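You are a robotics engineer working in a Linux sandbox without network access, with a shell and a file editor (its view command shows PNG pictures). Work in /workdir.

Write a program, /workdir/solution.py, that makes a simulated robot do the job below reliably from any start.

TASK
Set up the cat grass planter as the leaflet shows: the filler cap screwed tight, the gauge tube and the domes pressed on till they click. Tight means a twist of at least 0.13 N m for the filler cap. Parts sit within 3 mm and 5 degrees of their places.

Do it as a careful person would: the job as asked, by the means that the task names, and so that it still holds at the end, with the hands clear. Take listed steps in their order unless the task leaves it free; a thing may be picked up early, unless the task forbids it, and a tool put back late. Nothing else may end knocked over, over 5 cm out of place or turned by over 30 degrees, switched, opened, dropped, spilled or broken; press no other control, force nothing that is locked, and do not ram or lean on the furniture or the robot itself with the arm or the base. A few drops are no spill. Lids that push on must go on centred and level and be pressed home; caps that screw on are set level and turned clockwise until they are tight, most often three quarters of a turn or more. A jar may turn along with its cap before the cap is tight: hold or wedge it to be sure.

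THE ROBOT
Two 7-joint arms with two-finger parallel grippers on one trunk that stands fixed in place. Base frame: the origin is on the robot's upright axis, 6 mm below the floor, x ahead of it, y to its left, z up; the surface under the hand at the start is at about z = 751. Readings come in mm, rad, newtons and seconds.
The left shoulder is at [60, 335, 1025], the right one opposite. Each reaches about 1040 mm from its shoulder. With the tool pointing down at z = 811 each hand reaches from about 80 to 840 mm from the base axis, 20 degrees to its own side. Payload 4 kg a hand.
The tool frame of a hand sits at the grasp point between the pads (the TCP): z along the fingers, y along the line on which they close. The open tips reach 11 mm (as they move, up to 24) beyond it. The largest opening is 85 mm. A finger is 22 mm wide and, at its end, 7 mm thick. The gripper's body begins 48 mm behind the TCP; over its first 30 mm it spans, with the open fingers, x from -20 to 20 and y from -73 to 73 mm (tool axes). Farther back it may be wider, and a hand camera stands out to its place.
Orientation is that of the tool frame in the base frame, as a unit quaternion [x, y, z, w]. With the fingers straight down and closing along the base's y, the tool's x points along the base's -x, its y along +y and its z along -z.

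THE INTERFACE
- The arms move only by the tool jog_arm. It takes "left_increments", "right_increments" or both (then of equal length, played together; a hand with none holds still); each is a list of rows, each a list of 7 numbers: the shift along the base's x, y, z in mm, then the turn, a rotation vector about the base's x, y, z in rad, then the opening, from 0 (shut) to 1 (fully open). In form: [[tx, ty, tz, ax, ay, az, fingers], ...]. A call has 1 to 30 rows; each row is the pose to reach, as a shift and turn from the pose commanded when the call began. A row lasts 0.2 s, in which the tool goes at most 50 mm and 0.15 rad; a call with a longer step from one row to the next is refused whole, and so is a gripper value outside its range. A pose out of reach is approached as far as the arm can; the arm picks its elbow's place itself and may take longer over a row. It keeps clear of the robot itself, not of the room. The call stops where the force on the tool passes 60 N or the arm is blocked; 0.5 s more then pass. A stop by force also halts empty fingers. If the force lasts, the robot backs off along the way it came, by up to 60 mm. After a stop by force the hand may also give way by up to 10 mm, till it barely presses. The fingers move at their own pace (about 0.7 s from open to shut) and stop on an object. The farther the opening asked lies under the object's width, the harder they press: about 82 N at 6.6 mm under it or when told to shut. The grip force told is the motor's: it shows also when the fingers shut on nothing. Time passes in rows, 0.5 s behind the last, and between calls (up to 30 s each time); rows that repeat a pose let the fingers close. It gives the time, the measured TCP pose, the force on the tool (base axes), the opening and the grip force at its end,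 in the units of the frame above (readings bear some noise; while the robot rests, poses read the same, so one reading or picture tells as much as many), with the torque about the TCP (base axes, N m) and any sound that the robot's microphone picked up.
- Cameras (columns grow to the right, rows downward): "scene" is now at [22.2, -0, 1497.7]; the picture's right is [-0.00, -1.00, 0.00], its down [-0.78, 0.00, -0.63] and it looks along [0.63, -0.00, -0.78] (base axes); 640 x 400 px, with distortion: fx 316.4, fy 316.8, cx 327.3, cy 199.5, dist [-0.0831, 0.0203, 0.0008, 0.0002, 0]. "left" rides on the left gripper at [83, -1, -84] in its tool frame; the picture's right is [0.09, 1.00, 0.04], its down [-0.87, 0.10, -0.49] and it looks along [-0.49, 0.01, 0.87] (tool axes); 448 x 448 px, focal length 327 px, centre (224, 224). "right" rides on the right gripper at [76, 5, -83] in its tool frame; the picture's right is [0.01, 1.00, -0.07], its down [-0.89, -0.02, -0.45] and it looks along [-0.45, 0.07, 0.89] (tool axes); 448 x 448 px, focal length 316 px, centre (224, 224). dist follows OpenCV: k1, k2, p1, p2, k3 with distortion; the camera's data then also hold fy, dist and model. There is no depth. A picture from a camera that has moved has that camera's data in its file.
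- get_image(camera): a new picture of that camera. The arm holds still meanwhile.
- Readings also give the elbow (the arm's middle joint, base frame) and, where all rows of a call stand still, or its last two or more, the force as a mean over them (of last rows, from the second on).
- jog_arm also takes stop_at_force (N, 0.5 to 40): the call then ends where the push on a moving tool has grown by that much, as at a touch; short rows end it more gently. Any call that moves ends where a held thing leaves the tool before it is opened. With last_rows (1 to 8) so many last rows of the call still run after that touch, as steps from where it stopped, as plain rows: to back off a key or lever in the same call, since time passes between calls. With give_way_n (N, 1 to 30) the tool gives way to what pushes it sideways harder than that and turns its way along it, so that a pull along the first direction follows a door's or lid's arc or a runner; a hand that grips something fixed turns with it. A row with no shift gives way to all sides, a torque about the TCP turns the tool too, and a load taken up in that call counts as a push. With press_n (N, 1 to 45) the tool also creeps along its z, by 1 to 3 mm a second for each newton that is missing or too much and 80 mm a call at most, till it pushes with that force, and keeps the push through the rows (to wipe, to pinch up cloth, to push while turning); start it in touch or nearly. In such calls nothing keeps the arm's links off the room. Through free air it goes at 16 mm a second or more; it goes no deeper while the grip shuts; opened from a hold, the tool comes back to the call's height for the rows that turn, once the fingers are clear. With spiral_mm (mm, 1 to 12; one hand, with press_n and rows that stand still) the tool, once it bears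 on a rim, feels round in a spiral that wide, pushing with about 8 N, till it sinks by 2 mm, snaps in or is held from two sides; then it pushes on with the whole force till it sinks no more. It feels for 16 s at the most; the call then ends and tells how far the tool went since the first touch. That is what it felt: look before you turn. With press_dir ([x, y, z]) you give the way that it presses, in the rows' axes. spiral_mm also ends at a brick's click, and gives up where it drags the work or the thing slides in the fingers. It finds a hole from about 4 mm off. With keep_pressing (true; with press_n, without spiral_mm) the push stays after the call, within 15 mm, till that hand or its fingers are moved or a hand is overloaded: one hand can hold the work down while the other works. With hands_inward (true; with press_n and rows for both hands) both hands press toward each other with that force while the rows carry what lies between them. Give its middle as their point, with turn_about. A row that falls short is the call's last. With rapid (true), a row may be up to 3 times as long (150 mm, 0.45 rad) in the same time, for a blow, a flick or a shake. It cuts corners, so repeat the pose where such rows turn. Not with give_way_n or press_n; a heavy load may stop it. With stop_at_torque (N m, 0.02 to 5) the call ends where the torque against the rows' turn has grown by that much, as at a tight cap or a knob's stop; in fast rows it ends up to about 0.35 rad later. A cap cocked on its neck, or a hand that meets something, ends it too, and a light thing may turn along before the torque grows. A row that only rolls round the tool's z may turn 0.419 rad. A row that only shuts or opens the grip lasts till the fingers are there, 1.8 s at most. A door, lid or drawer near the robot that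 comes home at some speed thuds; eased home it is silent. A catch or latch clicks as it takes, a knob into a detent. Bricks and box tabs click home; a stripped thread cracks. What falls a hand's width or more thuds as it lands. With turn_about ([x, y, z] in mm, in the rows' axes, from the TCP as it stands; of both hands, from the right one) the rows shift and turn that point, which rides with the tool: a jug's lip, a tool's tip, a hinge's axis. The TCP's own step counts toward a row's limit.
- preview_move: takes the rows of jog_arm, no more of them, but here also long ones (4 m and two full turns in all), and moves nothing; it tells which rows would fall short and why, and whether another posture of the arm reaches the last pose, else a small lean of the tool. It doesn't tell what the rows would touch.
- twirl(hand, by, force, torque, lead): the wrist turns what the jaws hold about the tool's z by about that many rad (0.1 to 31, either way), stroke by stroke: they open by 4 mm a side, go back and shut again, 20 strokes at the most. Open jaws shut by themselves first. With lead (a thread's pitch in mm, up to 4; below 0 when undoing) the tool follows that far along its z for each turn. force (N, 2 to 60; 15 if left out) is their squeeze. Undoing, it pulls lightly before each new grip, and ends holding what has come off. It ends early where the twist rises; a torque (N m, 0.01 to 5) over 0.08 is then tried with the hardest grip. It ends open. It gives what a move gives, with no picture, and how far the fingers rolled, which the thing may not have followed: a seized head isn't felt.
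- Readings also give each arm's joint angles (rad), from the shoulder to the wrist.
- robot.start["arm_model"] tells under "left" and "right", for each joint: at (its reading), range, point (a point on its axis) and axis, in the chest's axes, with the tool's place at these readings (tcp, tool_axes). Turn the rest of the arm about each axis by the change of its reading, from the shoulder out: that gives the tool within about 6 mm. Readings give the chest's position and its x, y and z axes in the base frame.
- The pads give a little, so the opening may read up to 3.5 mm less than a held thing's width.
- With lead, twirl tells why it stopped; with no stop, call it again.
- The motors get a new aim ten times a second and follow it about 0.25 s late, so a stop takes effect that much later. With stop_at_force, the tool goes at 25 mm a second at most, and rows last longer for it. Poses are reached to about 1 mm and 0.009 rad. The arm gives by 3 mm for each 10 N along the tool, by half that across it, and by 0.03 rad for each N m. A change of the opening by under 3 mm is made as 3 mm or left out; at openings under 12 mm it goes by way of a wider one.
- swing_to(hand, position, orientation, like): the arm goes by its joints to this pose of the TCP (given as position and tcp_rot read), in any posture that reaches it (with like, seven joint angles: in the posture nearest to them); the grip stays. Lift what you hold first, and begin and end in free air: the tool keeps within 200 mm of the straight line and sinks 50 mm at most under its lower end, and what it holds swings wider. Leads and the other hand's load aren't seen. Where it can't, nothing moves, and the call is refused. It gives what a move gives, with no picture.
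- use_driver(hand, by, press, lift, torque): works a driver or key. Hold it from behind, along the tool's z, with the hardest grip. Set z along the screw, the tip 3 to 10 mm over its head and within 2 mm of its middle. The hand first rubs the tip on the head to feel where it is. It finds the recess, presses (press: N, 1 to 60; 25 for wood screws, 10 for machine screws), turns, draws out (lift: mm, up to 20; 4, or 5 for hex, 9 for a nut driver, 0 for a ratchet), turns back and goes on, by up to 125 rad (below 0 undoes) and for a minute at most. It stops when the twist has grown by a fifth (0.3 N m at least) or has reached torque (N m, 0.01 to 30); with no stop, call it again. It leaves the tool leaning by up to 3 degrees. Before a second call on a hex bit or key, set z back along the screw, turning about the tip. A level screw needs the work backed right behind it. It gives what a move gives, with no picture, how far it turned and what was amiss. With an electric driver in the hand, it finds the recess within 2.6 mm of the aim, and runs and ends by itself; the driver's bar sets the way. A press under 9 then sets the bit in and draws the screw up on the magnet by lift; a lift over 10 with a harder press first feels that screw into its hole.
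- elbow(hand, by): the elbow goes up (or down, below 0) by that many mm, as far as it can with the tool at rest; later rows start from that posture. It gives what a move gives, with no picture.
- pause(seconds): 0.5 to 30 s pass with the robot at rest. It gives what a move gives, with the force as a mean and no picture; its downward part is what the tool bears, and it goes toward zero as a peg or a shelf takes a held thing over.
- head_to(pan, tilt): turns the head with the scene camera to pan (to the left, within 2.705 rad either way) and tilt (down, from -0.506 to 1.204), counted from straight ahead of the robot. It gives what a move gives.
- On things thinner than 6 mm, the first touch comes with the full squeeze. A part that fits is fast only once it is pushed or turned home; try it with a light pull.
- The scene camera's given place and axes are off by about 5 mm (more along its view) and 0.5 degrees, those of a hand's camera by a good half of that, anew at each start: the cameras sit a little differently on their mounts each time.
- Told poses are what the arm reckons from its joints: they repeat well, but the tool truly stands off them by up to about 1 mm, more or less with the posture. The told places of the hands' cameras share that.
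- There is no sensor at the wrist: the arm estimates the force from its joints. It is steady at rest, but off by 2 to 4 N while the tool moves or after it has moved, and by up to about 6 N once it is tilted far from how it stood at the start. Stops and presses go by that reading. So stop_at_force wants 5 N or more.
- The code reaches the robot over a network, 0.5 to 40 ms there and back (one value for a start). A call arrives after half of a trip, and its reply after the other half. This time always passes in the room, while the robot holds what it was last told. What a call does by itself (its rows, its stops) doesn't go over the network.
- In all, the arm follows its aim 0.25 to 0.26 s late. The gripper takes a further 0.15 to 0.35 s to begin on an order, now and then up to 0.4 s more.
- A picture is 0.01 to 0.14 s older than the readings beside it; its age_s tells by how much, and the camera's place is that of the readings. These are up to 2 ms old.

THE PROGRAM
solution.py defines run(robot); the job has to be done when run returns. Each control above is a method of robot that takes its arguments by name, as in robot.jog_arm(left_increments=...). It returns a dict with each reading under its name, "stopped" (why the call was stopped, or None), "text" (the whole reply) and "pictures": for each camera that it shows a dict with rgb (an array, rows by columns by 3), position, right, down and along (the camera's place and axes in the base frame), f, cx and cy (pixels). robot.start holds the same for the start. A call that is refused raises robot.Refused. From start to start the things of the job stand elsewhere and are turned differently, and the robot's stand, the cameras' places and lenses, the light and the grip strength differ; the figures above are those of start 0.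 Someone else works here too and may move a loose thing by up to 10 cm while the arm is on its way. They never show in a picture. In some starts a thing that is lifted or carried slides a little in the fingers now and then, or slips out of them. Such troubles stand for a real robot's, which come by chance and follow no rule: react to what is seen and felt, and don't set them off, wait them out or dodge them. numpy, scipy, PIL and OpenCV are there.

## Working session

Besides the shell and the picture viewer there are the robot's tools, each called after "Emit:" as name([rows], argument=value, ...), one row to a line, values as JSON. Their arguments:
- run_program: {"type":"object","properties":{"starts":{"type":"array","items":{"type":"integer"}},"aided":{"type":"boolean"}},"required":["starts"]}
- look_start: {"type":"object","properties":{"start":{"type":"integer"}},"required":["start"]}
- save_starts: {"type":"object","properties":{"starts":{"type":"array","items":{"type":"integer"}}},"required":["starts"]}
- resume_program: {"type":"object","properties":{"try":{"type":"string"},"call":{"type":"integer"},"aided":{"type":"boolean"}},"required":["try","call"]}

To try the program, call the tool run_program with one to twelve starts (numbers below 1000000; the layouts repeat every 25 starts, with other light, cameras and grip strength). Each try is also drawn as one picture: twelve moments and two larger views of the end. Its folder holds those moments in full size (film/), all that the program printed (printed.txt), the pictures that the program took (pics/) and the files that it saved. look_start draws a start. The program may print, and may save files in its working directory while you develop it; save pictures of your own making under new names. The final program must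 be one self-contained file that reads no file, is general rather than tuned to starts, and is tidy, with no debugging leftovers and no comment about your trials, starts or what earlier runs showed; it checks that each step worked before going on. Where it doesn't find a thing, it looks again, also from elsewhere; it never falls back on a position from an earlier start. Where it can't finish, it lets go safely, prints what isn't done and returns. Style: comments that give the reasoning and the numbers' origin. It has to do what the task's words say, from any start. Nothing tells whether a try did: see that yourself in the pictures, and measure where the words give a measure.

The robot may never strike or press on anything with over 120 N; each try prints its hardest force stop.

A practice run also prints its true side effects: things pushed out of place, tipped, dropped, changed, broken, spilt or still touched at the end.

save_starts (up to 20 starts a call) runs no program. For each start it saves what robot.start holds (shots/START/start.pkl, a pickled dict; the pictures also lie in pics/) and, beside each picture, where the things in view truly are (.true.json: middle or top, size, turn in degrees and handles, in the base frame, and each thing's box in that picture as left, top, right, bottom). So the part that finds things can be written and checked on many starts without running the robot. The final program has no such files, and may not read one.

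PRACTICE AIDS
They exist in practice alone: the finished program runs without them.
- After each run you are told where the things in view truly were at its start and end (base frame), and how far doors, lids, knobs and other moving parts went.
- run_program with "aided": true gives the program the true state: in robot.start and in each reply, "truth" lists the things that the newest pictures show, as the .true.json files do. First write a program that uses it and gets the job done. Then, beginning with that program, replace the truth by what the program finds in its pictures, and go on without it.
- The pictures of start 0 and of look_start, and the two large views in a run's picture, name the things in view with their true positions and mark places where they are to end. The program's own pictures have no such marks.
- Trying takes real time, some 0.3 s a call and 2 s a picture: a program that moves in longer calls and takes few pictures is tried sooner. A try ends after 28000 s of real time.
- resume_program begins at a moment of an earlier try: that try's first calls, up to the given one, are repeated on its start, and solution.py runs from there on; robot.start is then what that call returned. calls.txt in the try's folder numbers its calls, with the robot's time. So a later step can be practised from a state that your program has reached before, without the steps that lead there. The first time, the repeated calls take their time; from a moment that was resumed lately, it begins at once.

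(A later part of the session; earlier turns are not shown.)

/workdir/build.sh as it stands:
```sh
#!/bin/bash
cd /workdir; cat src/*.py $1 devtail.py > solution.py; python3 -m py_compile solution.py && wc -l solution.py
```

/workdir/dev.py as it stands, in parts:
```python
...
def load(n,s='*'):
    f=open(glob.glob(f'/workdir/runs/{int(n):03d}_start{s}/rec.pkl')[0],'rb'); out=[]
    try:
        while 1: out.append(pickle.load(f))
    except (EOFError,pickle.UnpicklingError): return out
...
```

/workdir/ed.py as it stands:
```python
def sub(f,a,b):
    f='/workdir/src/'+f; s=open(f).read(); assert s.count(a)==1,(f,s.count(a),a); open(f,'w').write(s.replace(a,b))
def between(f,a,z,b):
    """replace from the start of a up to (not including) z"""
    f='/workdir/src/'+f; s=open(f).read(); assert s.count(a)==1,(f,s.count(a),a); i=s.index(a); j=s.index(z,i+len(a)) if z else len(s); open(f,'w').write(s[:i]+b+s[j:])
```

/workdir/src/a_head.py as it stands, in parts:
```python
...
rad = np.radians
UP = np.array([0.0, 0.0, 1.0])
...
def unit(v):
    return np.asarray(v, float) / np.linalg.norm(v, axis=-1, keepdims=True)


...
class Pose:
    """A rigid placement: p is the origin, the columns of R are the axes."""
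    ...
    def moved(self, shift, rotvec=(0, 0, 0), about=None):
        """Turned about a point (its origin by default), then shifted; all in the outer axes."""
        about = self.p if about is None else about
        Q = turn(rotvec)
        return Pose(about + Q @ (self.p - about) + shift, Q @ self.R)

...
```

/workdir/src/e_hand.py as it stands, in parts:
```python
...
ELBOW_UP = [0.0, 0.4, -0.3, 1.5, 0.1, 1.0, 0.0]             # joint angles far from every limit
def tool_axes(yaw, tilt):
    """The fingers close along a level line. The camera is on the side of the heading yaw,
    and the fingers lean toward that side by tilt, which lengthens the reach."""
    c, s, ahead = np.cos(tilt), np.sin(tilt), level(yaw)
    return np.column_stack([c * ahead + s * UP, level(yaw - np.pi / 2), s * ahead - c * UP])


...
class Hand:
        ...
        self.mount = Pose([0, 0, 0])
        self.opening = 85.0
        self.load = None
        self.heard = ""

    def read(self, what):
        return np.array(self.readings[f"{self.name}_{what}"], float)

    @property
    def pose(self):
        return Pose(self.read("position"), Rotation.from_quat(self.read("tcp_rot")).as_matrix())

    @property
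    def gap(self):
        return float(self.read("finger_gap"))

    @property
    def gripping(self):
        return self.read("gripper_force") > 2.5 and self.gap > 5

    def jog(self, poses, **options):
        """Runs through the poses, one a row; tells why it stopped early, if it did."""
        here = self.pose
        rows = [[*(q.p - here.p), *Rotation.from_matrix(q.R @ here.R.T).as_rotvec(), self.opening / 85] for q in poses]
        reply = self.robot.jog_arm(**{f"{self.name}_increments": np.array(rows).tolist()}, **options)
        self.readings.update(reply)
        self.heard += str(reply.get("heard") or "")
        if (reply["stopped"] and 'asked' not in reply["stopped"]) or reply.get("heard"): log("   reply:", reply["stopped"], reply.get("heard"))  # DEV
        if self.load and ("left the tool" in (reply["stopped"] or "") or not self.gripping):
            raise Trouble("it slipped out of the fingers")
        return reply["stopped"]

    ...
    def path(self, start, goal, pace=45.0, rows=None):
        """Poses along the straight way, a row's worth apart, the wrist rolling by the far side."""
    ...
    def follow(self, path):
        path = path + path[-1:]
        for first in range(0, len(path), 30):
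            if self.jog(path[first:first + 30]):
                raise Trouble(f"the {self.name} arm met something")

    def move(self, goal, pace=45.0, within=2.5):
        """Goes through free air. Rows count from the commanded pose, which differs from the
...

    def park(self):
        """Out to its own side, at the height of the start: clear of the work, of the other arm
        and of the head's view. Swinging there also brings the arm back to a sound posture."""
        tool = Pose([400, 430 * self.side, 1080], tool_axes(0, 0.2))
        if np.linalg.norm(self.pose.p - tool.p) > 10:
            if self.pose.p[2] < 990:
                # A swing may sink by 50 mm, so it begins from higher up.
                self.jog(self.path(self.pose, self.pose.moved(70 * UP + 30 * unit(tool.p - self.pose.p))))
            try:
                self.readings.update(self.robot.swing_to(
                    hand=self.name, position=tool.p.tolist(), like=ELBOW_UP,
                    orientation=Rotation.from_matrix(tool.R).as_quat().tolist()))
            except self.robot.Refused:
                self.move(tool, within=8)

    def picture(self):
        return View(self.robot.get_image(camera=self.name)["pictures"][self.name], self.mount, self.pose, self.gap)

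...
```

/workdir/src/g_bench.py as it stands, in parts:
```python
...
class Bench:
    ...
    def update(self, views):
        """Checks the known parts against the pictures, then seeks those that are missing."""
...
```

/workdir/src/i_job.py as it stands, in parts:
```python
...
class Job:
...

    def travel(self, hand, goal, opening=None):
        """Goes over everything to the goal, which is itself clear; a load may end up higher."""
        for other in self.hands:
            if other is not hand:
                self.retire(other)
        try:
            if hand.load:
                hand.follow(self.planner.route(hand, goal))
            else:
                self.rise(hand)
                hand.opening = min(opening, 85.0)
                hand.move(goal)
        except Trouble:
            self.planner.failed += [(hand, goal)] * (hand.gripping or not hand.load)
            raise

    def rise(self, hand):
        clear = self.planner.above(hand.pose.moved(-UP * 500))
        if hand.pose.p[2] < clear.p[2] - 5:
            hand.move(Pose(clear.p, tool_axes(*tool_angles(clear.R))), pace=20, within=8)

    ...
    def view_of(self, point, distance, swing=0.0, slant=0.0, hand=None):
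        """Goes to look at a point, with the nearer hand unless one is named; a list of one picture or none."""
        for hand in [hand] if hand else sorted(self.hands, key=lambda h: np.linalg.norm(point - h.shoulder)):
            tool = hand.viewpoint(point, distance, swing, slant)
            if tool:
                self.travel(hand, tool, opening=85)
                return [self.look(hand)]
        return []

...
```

```bash
cd /workdir && cat tl.py; python3 - <<'E'
import pickle, numpy as np
np.set_printoptions(suppress=True, precision=2, linewidth=200)
f=open('runs/026_start246/rec.pkl','rb'); R=[]
while 1:
    try: R.append(pickle.load(f))
    except EOFError: break
for i in list(range(215,242)):
    n,k,r=R[i]
    if n=='jog_arm':
        rows=k.get('left_increments')
        print(i,n,list(k)[0],len(rows or []),np.array(rows[-1]) if rows else '', r['left_position'],np.array(r['left_joint angles']),r['left_elbow'], r['stopped'])
    else: print(i,n)
print(R[238][2]['text'])
print([ (j['range']) for j in R[0][2]['arm_model']['left']['joints']] if 'joints' in R[0][2]['arm_model']['left'] else R[0][2]['arm_model']['left'])
E
```

```text
# timeline: python3 tl.py N S from to [kinds]: calls, tool pose, log lines, truth changes
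import sys
from dev import *
n,s,a,b=sys.argv[1],sys.argv[2],int(sys.argv[3]),int(sys.argv[4]); want=sys.argv[5:]
C=load(n,s); L={}
for l in open(glob.glob(f'runs/{int(n):03d}_start{s}/log.txt')[0]):
    m=re.match(r'\[(\d+)\] (.*)',l)
    if m: L.setdefault(int(m[1]),[]).append(re.sub(' +',' ',m[2]))
seen=[]
for i,(nm,k,r) in enumerate(C[:b+1]):
    ev=[]
    for t in ([] if isinstance(r,str) else r.get('truth') or []):
        if t['name'] not in KN: continue
        key=(KN[t['name']],np.array(t['centre']),t['tilt'])
        if not any(o[0]==key[0] and np.abs(o[1]-key[1]).max()<=1 and abs(o[2]-key[2])<=1 for o in seen):
            seen.append(key)
            if not want or key[0] in want: ev.append(f"{key[0]}{key[1].astype(int).tolist()}t{t['tilt']}".replace(' ',''))
    if i<a: continue
    h=k.get('hand') or k.get('camera') or ('left' if 'left_increments' in k else 'right')
    o=f"{i} {nm[:3]} {h[0]}"
    if nm!='get_image' and not isinstance(r,str):
        R=Rotation.from_quat(r[h+'_tcp_rot']).as_matrix()
        o+=f" {np.round(r[h+'_position']).astype(int).tolist()} {np.degrees(tool_angles(R)).round().astype(int).tolist()}".replace(', ',',')+f" g{r[h+'_finger_gap']:.0f}"+(' STOP' if r['stopped'] else '')+''.join(' '+x[:7] for x in k if 'incr' not in x and nm=='jog_arm' and x!='press_dir')
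    print(o,*ev,*['| '+x for x in L.get(i,[])])
215 get_image
216 jog_arm left_increments 4 [ 0.32 -0.6  -8.52  0.    0.   -0.    0.  ] [665.4, 146.1, 908.5] [-2.5  -1.11 -1.91  0.89 -1.    1.62  0.48] [356.0, 93.0, 1208.0] None
217 jog_arm left_increments 7 [  0.42  -0.4  -20.52   0.    -0.    -0.     0.  ] [666.3, 145.6, 898.0] [-2.5  -1.12 -1.92  0.9  -1.01  1.6   0.49] [357.0, 91.0, 1203.0] stopped in row 6 (left hand): the force on the tool changed by as much as was asked; the commanded pose now lies on the row's line, as far along as the tool got
218 jog_arm left_increments 15 [0. 0. 0. 0. 0. 0. 0.] [665.6, 145.9, 896.5] [-2.48 -1.11 -1.91  0.94 -1.02  1.57  0.52] [352.0, 86.0, 1205.0] None
219 jog_arm left_increments 6 [ 5.91 -1.85 47.6   0.    0.    0.    0.  ] [668.2, 145.0, 914.3] [-2.51 -1.1  -1.91  0.87 -1.01  1.63  0.48] [357.1, 95.0, 1208.2] None
220 jog_arm left_increments 10 [-66.27 377.58   4.56  -0.02  -0.17   0.3    0.94] [601.4, 522.8, 919.2] [-2.95 -0.95 -1.83  1.39 -1.07  1.39  1.1 ] [397.9, 249.9, 1263.1] None
221 get_image
222 jog_arm left_increments 2 [ 0.83 -0.47 -0.34 -0.   -0.01  0.    0.7 ] [602.5, 522.0, 918.8] [-2.94 -0.95 -1.83  1.41 -1.07  1.37  1.1 ] [396.9, 247.2, 1263.1] None
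223 jog_arm left_increments 19 [ -0.27   0.33 -70.6   -0.     0.01  -0.     0.7 ] [602.1, 522.7, 848.3] [-2.96 -1.04 -1.91  1.48 -1.16  1.26  1.18] [417.0, 251.0, 1234.0] None
224 get_image
225 jog_arm left_increments 7 [  0.13  -0.37 -20.11   0.01  -0.    -0.     0.7 ] [602.4, 521.8, 827.6] [-2.96 -1.06 -1.93  1.51 -1.19  1.22  1.21] [420.9, 248.2, 1223.9] None
226 jog_arm left_increments 3 [0.   0.   0.   0.   0.   0.   0.47] [602.3, 521.8, 827.8] [-2.96 -1.06 -1.93  1.51 -1.19  1.22  1.21] [420.9, 248.0, 1225.0] None
227 jog_arm left_increments 21 [  12.88 -181.5   130.94   -0.      0.01   -0.78    0.47] [614.8, 339.9, 959.1] [-2.64 -0.95 -1.71  1.35 -1.11  1.59  1.59] [357.9, 153.0, 1264.1] None
228 get_image
229 jog_arm left_increments 3 [ 18.63 -18.19   0.    -0.01  -0.01  -0.     0.47] [633.4, 321.7, 958.7] [-2.64 -0.97 -1.72  1.29 -1.14  1.59  1.53] [360.1, 149.2, 1258.1] None
230 jog_arm left_increments 14 [  0.03   0.01 -49.96  -0.    -0.    -0.     0.47] [633.4, 322.1, 908.9] [-2.63 -1.03 -1.76  1.38 -1.19  1.51  1.6 ] [371.0, 142.0, 1238.1] None
231 jog_arm left_increments 17 [  0.03  -0.39 -60.16   0.     0.     0.     0.47] [634.1, 322.4, 861.8] [-2.63 -1.09 -1.8   1.44 -1.24  1.44  1.64] [380.9, 135.8, 1215.0] stopped in row 15 (left hand): the force on the tool changed by as much as was asked; the commanded pose now lies on the row's line, as far along as the tool got
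232 jog_arm left_increments 3 [0.   0.   0.   0.   0.   0.   0.61] [634.1, 322.4, 861.8] [-2.63 -1.09 -1.8   1.44 -1.24  1.44  1.64] [380.9, 135.8, 1215.0] None
233 jog_arm left_increments 4 [ 0.    0.   57.16  0.   -0.    0.    0.61] [633.8, 322.0, 919.2] [-2.63 -1.01 -1.76  1.36 -1.17  1.52  1.58] [368.0, 144.1, 1243.0] None
234 get_image
235 jog_arm left_increments 21 [-133.07  221.63   65.2     0.14   -0.33    2.33    1.  ] [500.3, 543.5, 984.3] [-2.62 -1.24 -1.16  1.63 -1.05  1.49 -0.29] [403.0, 124.0, 1155.0] None
236 get_image
237 jog_arm left_increments 17 [-89.72 130.42   0.1    0.    -0.    -1.92   1.  ] [440.5, 632.5, 986.0] [-3.06 -0.71 -1.58  1.89 -1.23  1.3   1.59] [335.9, 296.0, 1341.0] None
238 jog_arm left_increments 6 [-29.92  41.42  -1.6   -0.     0.01  -0.59   1.  ] [440.8, 632.1, 986.9] [-3.06 -0.7  -1.57  1.89 -1.22  1.3   1.6 ] [335.9, 295.0, 1341.0] None
239 jog_arm left_increments 6 [-30.22  41.82  -2.5   -0.01   0.01  -0.58   1.  ] [440.8, 632.0, 986.9] [-3.06 -0.7  -1.57  1.89 -1.22  1.3   1.6 ] [334.9, 294.9, 1341.0] None
240 jog_arm left_increments 6 [-30.22  41.92  -2.5   -0.01   0.01  -0.58   1.  ] [440.8, 632.1, 986.8] [-3.06 -0.7  -1.57  1.89 -1.22  1.3   1.6 ] [336.1, 295.1, 1341.0] None
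241 jog_arm left_increments 13 [ 59.93 -88.47  -2.4   -0.01  -0.01   1.34   1.  ] [500.9, 543.7, 983.7] [-2.62 -1.24 -1.18  1.63 -1.04  1.47 -0.31] [401.9, 123.0, 1157.0] None
clock: 513.9
left_position: [440.8, 632.1, 986.9]
left_tcp_rot: [0.966, 0.109, 0.234, -0.033]
left_contact_force: [-1.1, 2.0, -0.5]
left_torque: [-0.12, -0.39, -0.1]
left_finger_gap: 85.3
left_gripper_force: 0.1
left_joint angles: [-3.056, -0.705, -1.573, 1.888, -1.222, 1.299, 1.597]
left_elbow: [335.9, 295.0, 1341.0]
left hand out of reach, approached as far as the arm can: row 1 (row 1: joint 1 at its end (1 is at the shoulder); short by 11.0 mm and 0.105 rad)
right_position: [399.7, -429.8, 1079.1]
right_tcp_rot: [0.995, 0.001, 0.1, 0.001]
right_contact_force: [1.3, 1.1, 1.0]
right_torque: [-0.34, 0.19, -0.13]
right_finger_gap: 34.8
right_gripper_force: 0.1
right_joint angles: [-0.478, -0.026, -0.124, 1.799, -0.077, 1.18, 0.375]
right_elbow: [46.9, -329.0, 1444.9]
left joints allow a turn about the tool's z of: [1.396, -4.712]
chest position: [0.0, -0.1, 1024.9]
chest axes: [[1.0, 0.0, 0.0], [0.0, 1.0, 0.0], [0.0, 0.0, 1.0]]
head pan, tilt: [0.223, 0.944]
{'at': [-0.59062, 0.45187, -1.13097, 1.44985, 0.40858, 1.494, 2.60717], 'range': [[-3.05433, 3.05433], [-2.19911, 2.19911], [-3.05433, 3.05433], [0.03491, 2.53073], [-3.05433, 3.05433], [-2.04204, 2.04204], [-3.05433, 3.05433]], 'point': [[60.0, 330.0, -128.4], [57.0, 334.5, 0.0], [129.7, 390.9, 189.3], [203.2, 436.9, 381.1], [379.6, 326.5, 367.8], [470.6, 272.9, 359.7], [470.8, 272.9, 192.3]], 'axis': [[0.0, 0.0, -1.0], [-0.5569, 0.8306, 0.0], [0.3626, 0.2431, 0.8997], [0.439, 0.807, -0.395], [0.8598, -0.5049, -0.076], [0.5064, 0.8623, 0.0012], [0.0013, 0.0007, -1.0]], 'slides': [False, False, False, False, False, False, False], 'tcp': [471.0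, 273.0, 50.2], 'tool_axes': [[-1.0, -0.0034, -0.0013], [-0.0034, 1.0, 0.0007], [0.0013, 0.0007, -1.0]]}
```

```bash
cd /workdir && cat > jl.py <<'E'
import pickle, numpy as np, glob, re, sys, collections
np.set_printoptions(suppress=True, precision=2, linewidth=200)
for n in sys.argv[1:]:
  for d in sorted(glob.glob(f'runs/{int(n):03d}_start*')):
    f=open(d+'/rec.pkl','rb'); J={'left':[],'right':[]}; C=collections.Counter()
    while 1:
        try: nm,k,r=pickle.load(f)
        except EOFError: break
        if isinstance(r,str): C['REF '+nm+r[:60]]+=1; continue
        if 'left_joint angles' in r:
            for h in J: J[h].append(r[h+'_joint angles'])
        for m in set(re.findall(r'joint \d at its end',r.get('text',''))): C[m]+=1
        if 'out of reach' in r.get('text',''): C['oor']+=1
    print(d[5:], *[np.abs(J[h]).max(0) for h in J], dict(C))
E
python3 jl.py 24 25 26
```

```text
024_start226 [1.07 1.1  1.13 1.81 0.54 1.51 2.36] [1.13 1.14 1.15 1.99 0.71 1.59 2.54] {}
024_start227 [1.53 1.2  1.31 1.86 1.84 1.52 2.38] [1.59 1.13 1.57 1.8  0.68 1.63 2.38] {}
024_start228 [1.52 1.35 1.36 2.01 2.17 1.81 2.76] [1.3  1.27 1.26 1.8  0.52 1.44 2.44] {}
024_start229 [0.89 1.13 1.4  1.8  0.56 1.53 2.67] [1.29 1.11 1.18 1.8  1.49 1.47 2.51] {}
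024_start231 [0.93 1.37 1.14 1.8  0.62 1.71 2.55] [1.38 1.3  1.32 2.19 1.14 1.6  2.39] {}
024_start232 [1.46 1.32 1.21 2.04 2.22 1.4  2.51] [1.34 1.19 1.22 1.8  0.61 1.5  2.48] {}
024_start233 [2.4  1.32 1.41 1.93 1.52 1.74 2.46] [0.98 1.18 0.98 1.8  1.22 1.63 2.49] {}
024_start234 [1.32 1.11 1.41 1.8  0.83 1.45 2.43] [1.43 1.12 1.13 1.8  1.43 1.62 2.49] {}
024_start235 [1.02 1.16 1.3  2.   0.79 1.48 2.49] [1.56 1.29 1.25 1.83 1.35 1.62 2.43] {}
024_start237 [1.35 1.23 1.7  1.85 0.58 1.64 2.18] [1.08 1.11 0.95 1.8  0.35 1.44 2.46] {}
025_start238 [0.75 1.17 0.94 1.82 0.59 1.49 2.56] [1.48 1.29 1.29 2.21 1.09 1.65 2.48] {}
025_start240 [0.92 1.1  1.43 2.03 0.81 1.51 2.45] [1.33 1.13 1.13 1.8  1.53 1.51 2.61] {}
025_start241 [1.2  1.32 1.17 1.8  0.64 1.48 2.53] [0.75 1.11 0.87 1.8  0.38 1.51 2.65] {}
025_start243 [0.81 1.17 0.94 1.8  0.54 1.68 2.49] [1.47 1.16 1.22 1.97 0.76 1.64 2.45] {}
025_start244 [1.37 1.19 1.45 1.8  0.91 1.55 2.44] [1.56 1.27 1.29 1.8  1.59 1.91 2.48] {}
025_start246 [1.27 1.05 1.78 1.88 0.88 1.49 2.61] [1.09 1.21 0.98 1.8  1.37 1.55 2.37] {}
025_start247 [1.23 1.27 1.34 1.86 0.68 1.46 2.56] [1.16 1.23 1.08 1.97 1.93 1.57 2.47] {}
025_start249 [1.62 1.   1.13 1.99 0.69 1.55 2.58] [1.36 1.33 1.03 1.8  1.32 1.43 2.48] {}
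025_start250 [1.21 1.02 1.47 1.83 1.64 1.56 2.49] [1.   1.13 1.36 1.89 1.81 1.53 2.51] {}
025_start254 [0.89 1.13 1.42 1.8  0.55 1.58 2.32] [1.3  1.1  1.13 1.81 1.5  1.47 2.49] {}
025_start255 [1.5  1.26 1.31 1.9  0.76 1.52 2.64] [1.27 1.21 1.2  1.8  1.5  1.59 2.49] {}
025_start261 [0.98 1.22 1.2  1.8  0.87 1.67 2.48] [1.39 1.22 1.35 2.42 1.42 1.58 2.68] {}
026_start240 [0.92 1.1  1.44 2.02 0.79 1.51 2.43] [1.33 1.12 1.13 1.8  1.53 1.51 2.61] {}
026_start246 [3.06 1.28 2.81 2.1  1.89 1.64 2.61] [1.1  1.43 1.15 1.8  1.33 1.55 2.37] {'REF swing_toit found no way there; nothing moved': 1, 'joint 1 at its end': 24, 'oor': 24}
026_start247 [1.1  1.08 1.5  1.86 0.83 1.4  2.56] [1.17 1.12 1.08 1.81 1.55 1.57 2.47] {}
026_start262 [1.39 1.23 1.03 1.85 0.5  1.54 2.83] [1.14 1.1  0.84 1.8  0.29 1.36 2.4 ] {}
026_start263 [0.78 1.12 1.02 1.8  0.64 1.5  2.46] [1.49 1.28 1.3  2.22 1.18 1.63 2.57] {}
026_start264 [1.38 1.18 1.25 1.84 0.82 1.66 2.46] [1.48 1.25 1.22 1.8  1.43 1.45 2.54] {}
026_start265 [1.1  1.1  1.43 2.02 1.16 1.54 2.43] [1.28 1.11 1.03 1.8  1.38 1.5  2.46] {}
026_start266 [1.17 1.3  1.14 1.8  0.59 1.48 2.53] [0.76 1.11 1.04 1.8  0.5  1.5  2.44] {}
026_start267 [0.99 1.22 1.06 1.83 0.77 1.48 2.42] [1.49 1.35 1.24 1.8  0.7  1.53 2.51] {}
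026_start268 [0.82 1.17 0.95 1.8  0.52 1.7  2.52] [2.04 1.15 1.42 1.96 0.83 1.66 2.54] {}
```

```bash
cd /workdir && python3 - <<'E'
import pickle, numpy as np
np.set_printoptions(suppress=True, precision=2, linewidth=200)
f=open('runs/026_start246/rec.pkl','rb'); i=-1; last=None
while 1:
    try: n,k,r=pickle.load(f)
    except EOFError: break
    i+=1
    if isinstance(r,str): print(i,n,k,r); continue
    if n=='get_image' or i>216: continue
    j=np.array(r['left_joint angles'])
    if last is None or np.abs(j-last)[:3].max()>0.35 or (n=='swing_to' and k['hand']=='left'):
        print(i,n,r['left_position'],j,r['left_elbow']); 
    last=j
E
python3 tl.py 26 246 115 215 tube | grep -v "^[0-9]* jog [lr] .* g[0-9]*$" | cut -c1-260
```

```text
0 start [471.1, 272.8, 1075.0] [-0.59  0.45 -1.13  1.45  0.41  1.49  2.61] [203.0, 437.0, 1406.0]
1 swing_to [400.1, 429.6, 1079.4] [-0.62 -0.02 -0.27  1.79 -0.08  1.19  0.38] [47.9, 329.3, 1444.9]
10 jog_arm [608.3, 311.1, 960.7] [ 0.14  0.58 -0.06  1.38  0.31  1.13 -1.4 ] [287.0, 304.0, 1378.2]
12 jog_arm [603.6, 405.2, 961.5] [-0.72  0.72 -0.83  1.36  0.31  1.13  0.95] [261.0, 516.9, 1344.0]
15 swing_to [399.5, 430.4, 1080.3] [-0.53 -0.03 -0.18  1.8  -0.08  1.18  0.38] [45.9, 327.9, 1445.0]
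28 jog_arm [422.2, -8.0, 995.4] [ 0.7   0.46 -0.49  1.6   0.74  1.2  -1.82] [205.0, 215.0, 1403.1]
30 jog_arm [511.9, 123.9, 994.9] [-0.58  0.89 -1.46  1.58  0.59  1.11  0.72] [325.2, 517.0, 1293.1]
32 jog_arm [510.9, 27.9, 886.3] [ 0.23  0.7  -0.66  1.57  0.63  0.92 -0.85] [322.9, 276.1, 1349.1]
47 jog_arm [506.6, 242.0, 894.0] [ 0.27  0.6  -0.1   1.59  0.31  1.13 -2.33] [289.2, 271.0, 1372.9]
54 jog_arm [598.8, 252.5, 886.2] [-0.39  0.7  -0.8   1.68  0.69  0.76 -0.34] [305.8, 438.0, 1349.0]
55 jog_arm [575.6, 248.5, 899.9] [-0.6   0.94 -1.2   1.51  0.71  1.11  0.76] [333.9, 528.0, 1276.0]
63 jog_arm [609.2, 601.7, 894.7] [-0.7   0.8  -0.52  1.28  0.52  1.03 -0.68] [285.0, 525.8, 1322.1]
84 jog_arm [626.0, 373.1, 870.4] [-0.53  0.97 -0.97  1.28  0.79  1.27  0.79] [353.8, 509.9, 1265.8]
87 jog_arm [626.4, 374.3, 869.9] [-0.27  0.8  -0.36  1.3   0.29  1.1  -1.5 ] [347.0, 416.0, 1320.1]
90 jog_arm [626.2, 371.8, 868.8] [-0.52  0.97 -0.96  1.29  0.78  1.26  0.8 ] [353.8, 508.0, 1268.0]
93 jog_arm [625.6, 374.5, 868.8] [-0.26  0.8  -0.34  1.29  0.26  1.1  -1.48] [348.2, 413.0, 1320.0]
96 jog_arm [625.6, 372.4, 867.4] [-0.51  0.96 -0.93  1.29  0.77  1.25  0.81] [355.0, 502.9, 1270.1]
99 jog_arm [625.8, 374.6, 868.1] [-0.25  0.79 -0.32  1.3   0.25  1.09 -1.48] [347.1, 409.1, 1321.9]
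102 jog_arm [625.8, 373.0, 866.7] [-0.51  0.96 -0.93  1.28  0.76  1.25  0.81] [354.9, 504.0, 1270.2]
105 jog_arm [626.5, 374.4, 866.6] [-0.24  0.79 -0.3   1.3   0.24  1.08 -1.46] [348.1, 408.2, 1322.3]
108 jog_arm [626.7, 373.1, 865.7] [-0.45  0.9  -0.76  1.28  0.62  1.19  0.23] [353.2, 477.8, 1287.9]
117 swing_to [399.8, 429.9, 1079.8] [-0.5  -0.03 -0.15  1.8  -0.08  1.18  0.38] [46.9, 328.9, 1445.2]
124 jog_arm [682.9, -103.6, 899.1] [ 0.58  0.9  -0.24  1.09  0.58  0.75 -0.77] [338.0, 153.7, 1286.8]
131 jog_arm [526.3, 238.3, 817.5] [-0.58  0.97 -1.05  1.74  0.74  0.87  0.87] [343.0, 525.0, 1268.1]
136 jog_arm [455.3, 170.3, 967.4] [ 0.47  0.34 -0.33  1.86  0.69  1.05 -1.9 ] [186.9, 272.1, 1422.1]
138 jog_arm [488.9, 326.3, 968.0] [-1.15  0.77 -1.4   1.82  0.43  0.93  0.86] [168.0, 597.0, 1332.1]
141 swing_to [399.9, 429.7, 1079.9] [-0.58 -0.03 -0.23  1.79 -0.08  1.18  0.38] [47.2, 328.3, 1444.9]
173 jog_arm [458.9, 119.8, 973.4] [ 0.6   0.37 -0.27  1.78  0.66  1.06 -1.84] [187.9, 250.1, 1418.1]
175 jog_arm [509.2, 270.4, 973.7] [-0.97  0.79 -1.37  1.75  0.44  0.96  0.85] [217.0, 578.0, 1326.1]
178 swing_to {'hand': 'left', 'position': [400.0, 430.0, 1080.0], 'like': [0.0, 0.4, -0.3, 1.5, 0.1, 1.0, 0.0], 'orientation': [0.9950041652780258, 1.538494563494064e-17, 0.09983341664682815, 0.0]} it found no way there; nothing moved
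179 jog_arm [400.0, 430.3, 1079.6] [-1.87  0.13 -1.64  1.78  0.09  1.18  0.23] [33.9, 373.9, 1442.8]
194 jog_arm [464.2, 68.7, 967.8] [-1.73 -0.56 -2.23  1.69 -0.01  0.89 -1.16] [80.1, 103.2, 1378.9]
196 jog_arm [528.4, 213.6, 968.0] [-3.02 -0.44 -2.81  1.69 -0.69  1.13  1.89] [237.9, 288.9, 1404.1]
198 jog_arm [540.7, 139.8, 900.0] [-2.54 -0.76 -2.13  1.98 -1.53  1.34 -0.81] [293.0, 150.1, 1326.0]
206 jog_arm [588.6, 172.7, 871.6] [-2.24 -0.8  -2.1   1.71 -0.94  0.83  0.55] [237.1, 81.1, 1315.0]
207 jog_arm [631.2, 201.3, 911.3] [-2.85 -0.76 -2.38  1.74 -1.46  1.25  2.19] [336.0, 229.0, 1325.9]
214 jog_arm [665.5, 146.3, 916.5] [-2.51 -1.1  -1.91  0.87 -1.    1.64  0.48] [356.0, 95.0, 1211.1]
115 jog l [628,373,897] [-42,0] g45 | == gauge tube
117 swi l [400,430,1080] [0,11] g45
119 get r
121 get r | examine [0.64 0.42 0.65 0.53 0.63 0.64 0.62] [0, 0, 0, 0, 0] | examined tube [ 691.83 -106.08 775.36] lean 90 to -106 q 0.64
123 swi r [400,-430,1080] [0,11] g85
125 get l | plan left tube 11.0 False [-15. 30.] 53.0 [-90. 15.] at [ 692.87 -106.1 775.28] lean 90 to -105
127 jog l [684,-103,817] [-14,30] g53 stop_at
128 get l | glance tube [1.17 0.73 0.02] q 0.51
129 jog l [685,-104,802] [-15,30] g53 stop_at
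130 jog l [685,-104,802] [-15,30] g37 tube[693,-108,775]t90 | grip [ 0.27 -0.2 0.16] 37.1 30.7
131 jog l [526,238,818] [-90,15] g37 tube[526,235,789]t90
132 get l | hold [0.48 0.03 0.42] 0.1 0.45 q 0.46 | hold [-2.21 0.04 4.85] 0.3 0.25 q 0.45
133 jog l [526,238,803] [-90,15] g37 STOP stop_at tube[526,235,775]t90 | set down [-0.5 0.1 -0.64] lean 90
137 get l
139 get l | examine [0.56 0.09 0.56 0.55 0.59 0.55 0.56] [0, 0, 0, 0, 0] | examined tube [526. 236.56 775.38] lean 90 to -177 q 0.56
141 swi l [400,430,1080] [0,12] g85
143 get r | plan right tube 5.1 False [-179. -45.] 41.7 [90. 45.] at [525.37 236.55 775.17] lean 90 to -179
145 jog r [506,236,818] [-179,-45] g42 stop_at
146 get r | glance tube [-2.84 -0.44 0.1 ] q 0.72
147 jog r [505,236,789] [-179,-45] g42 stop_at
148 jog r [505,236,789] [-179,-45] g25 | grip [-0.39 -0.01 0.25] 25.2 23.4
149 jog r [537,164,818] [90,45] g25 tube[538,177,799]t179
150 get r | hold [ 0.38 0.24 -0.05] 0.2 0.70 q 0.71 | hold [-5.41 0.01 4.38] -2.5 0.30 q 0.56
151 jog r [537,165,800] [90,45] g25 STOP stop_at tube[538,178,780]t180 | set down [ 0.38 0.89 -1.26] lean 0
155 get r | plan right tube 0.3 True [75. 20.] 41.7 [45. 20.] at [536.73 177.74 781.2 ] lean 0 to -90
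157 jog r [535,172,830] [75,20] g42 stop_at
158 get r | glance tube [-0.23 -0.22 0.07] q 0.69
159 jog r [535,172,806] [75,20] g42 stop_at
160 jog r [535,172,806] [75,20] g26 | grip [0.21 0.07 0.41] 26.1 30.1
161 jog r [637,119,916] [45,20] g26 tube[642,122,891]t179
162 get r | hold [-0.18 0.11 -0.63] 0.6 0.49 q 0.51 | hold [-0.12 -0.04 -0.97] 2.3 0.49 q 0.66 | base [-1.81 -1.65 -0.38] -0.16 q 0.92
163 jog r [659,142,916] [45,18] g26 tube[664,145,891]t179
164 jog r [660,142,900] [45,18] g26 stop_at tube[665,144,874]t179
165 jog r [660,142,893] [45,18] g26 STOP stop_at tube[665,145,868]t179 | inserted [ 0.77 0.71 12.88] [-0.7 2.4 2.3]
166 jog r [531,174,818] [30,18] g26 tube[537,177,793]t179
167 get r | hold [ 0.17 0.07 -0.24] 0.4 0.53 q 0.54 | hold [-0.06 0.09 0.05] 2.0 0.58 q 0.73
168 jog r [533,175,805] [30,18] g26 STOP stop_at | set down [ 0.93 0.35 -0.38] lean 180
172 swi r [400,-430,1080] [0,12] g34
174 get l
176 get l | examine [0.48 0.47 0.48 0.45 0.47 0.23 0.36] [0, 0, 0, 0, 0] | examined tube [538.6 178.64 781.24] lean 180 to 151 q 0.48
178 swi l
181 get r | plan right tube 9.5 False [165. -45.] 41.7 [120. 45.] at [538.91 178.66 781.35] lean 180 to 70
183 jog r [527,182,829] [165,-45] g42 stop_at
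184 get r | glance tube [-1.29 -1.01 -0.38] q 0.60
185 jog r [526,182,799] [165,-45] g42 stop_at
186 jog r [526,182,799] [165,-45] g26 | grip [0.03 0.35 0.76] 26.1 29.8
187 jog r [556,104,812] [120,45] g26 tube[548,119,800]t90
188 get r | hold [-0.19 0.3 0.48] -0.3 0.71 q 0.72 | hold [-0.79 0.28 1.1 ] -0.4 0.60 q 0.75
189 jog r [555,102,787] [120,45] g26 STOP stop_at tube[547,117,775]t90 | set down [-0.6 -0.35 -2.11] lean 90
190 jog r [555,102,787] [120,45] g35 tube[550,118,775]t90
193 swi r [400,-430,1080] [0,11] g35
195 get l
197 get l | examine [0.61 0.21 0.61 0.62 0.61 0.64 0.62] [0, 0, 0, 0, 0] | examined tube [550.57 120.24 775.38] lean 90 to 121 q 0.61
200 get l | plan left tube 2.2 True [120. -45.] 41.7 [-60. 45.] at [550.21 120.07 775.01] lean 90 to 120
202 jog l [541,138,818] [120,-45] g42 stop_at
203 get l | glance tube [ 0.63 -1.21 -0.16] q 0.61
204 jog l [540,137,788] [120,-45] g42 stop_at
205 jog l [540,137,789] [120,-45] g26 | grip [-0.25 0.31 0.45] 25.5 23.0
206 jog l [589,173,872] [-4,17] g26 tube[591,171,847]t27
207 jog l [631,201,911] [-60,45] g26 tube[638,187,891]t1
208 get l | hold [0.49 0.14 0.16] 0.5 0.90 q 0.92 | hold [ 0.72 0.11 -0.14] 0.9 0.77 q 0.92 | base [ 1.9 1.73 -0.07] -0.05 q 0.88
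209 jog l [658,158,911] [-60,44] g26 tube[664,144,891]t0
210 jog l [659,160,897] [-60,44] g26 stop_at tube[665,146,877]t0
211 jog l [658,159,876] [-60,44] g26 STOP stop_at tube[665,145,856]t0 | inserted [ 0.12 -0.19 -0.84] [-1.2 1.5 0.2]
215 get l | base [ 0.68 -1.13 -0.6 ] 0.02 q 0.90
```

```bash
cd /workdir && cp -r src bak/src_026 && python3 - <<'E'
from ed import *
sub('e_hand.py','''    def jog(self, poses''','''    @property
    def wound(self):
        """Whether the shoulder and the upper arm have twisted far toward their limits of 3.05 rad."""
        return np.abs(self.read("joint angles")[[0, 2]]).max() > 2.0

    def jog(self, poses''')
between('e_hand.py','    def park(self):','    def picture(self):','''    def swing(self, tool):
        """Goes to the pose by its joints, into a sound posture; tells whether it could."""
        try:
            self.readings.update(self.robot.swing_to(
                hand=self.name, position=tool.p.tolist(), like=ELBOW_UP,
                orientation=Rotation.from_matrix(tool.R).as_quat().tolist()))
        except self.robot.Refused:
            return False
        return True

    def park(self):
        """Out to its own side, at the height of the start: clear of the work, of the other arm
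        and of the head's view. This also unwinds the arm."""
        tool = Pose([400, 430 * self.side, 1080], tool_axes(0, 0.2))
        if np.linalg.norm(self.pose.p - tool.p) > 10 or self.wound:
            if self.pose.p[2] < 990:
                # A swing may sink by 50 mm, so it begins from higher up.
                self.jog(self.path(self.pose, self.pose.moved(70 * UP + 30 * unit(tool.p - self.pose.p))))
            if not self.swing(tool):
                self.follow(self.path(self.pose, tool))
                self.swing(tool)

''')
sub('i_job.py','def travel(self, hand, goal, opening=None):','def travel(self, hand, goal, opening=None, within=2.5):')
sub('i_job.py','''                self.rise(hand)
                hand.opening = min(opening, 85.0)
                hand.move(goal)
''','''                self.rise(hand)
                if hand.wound:
                    hand.park()
                hand.opening = min(opening, 85.0)
                hand.move(goal, within=within)
''')
sub('i_job.py','''                self.travel(hand, tool, opening=85)
''','''                self.travel(hand, tool, opening=85, within=np.inf)      # a picture from short of there serves too
''')
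E
./build.sh
```

```text
1827 solution.py
```

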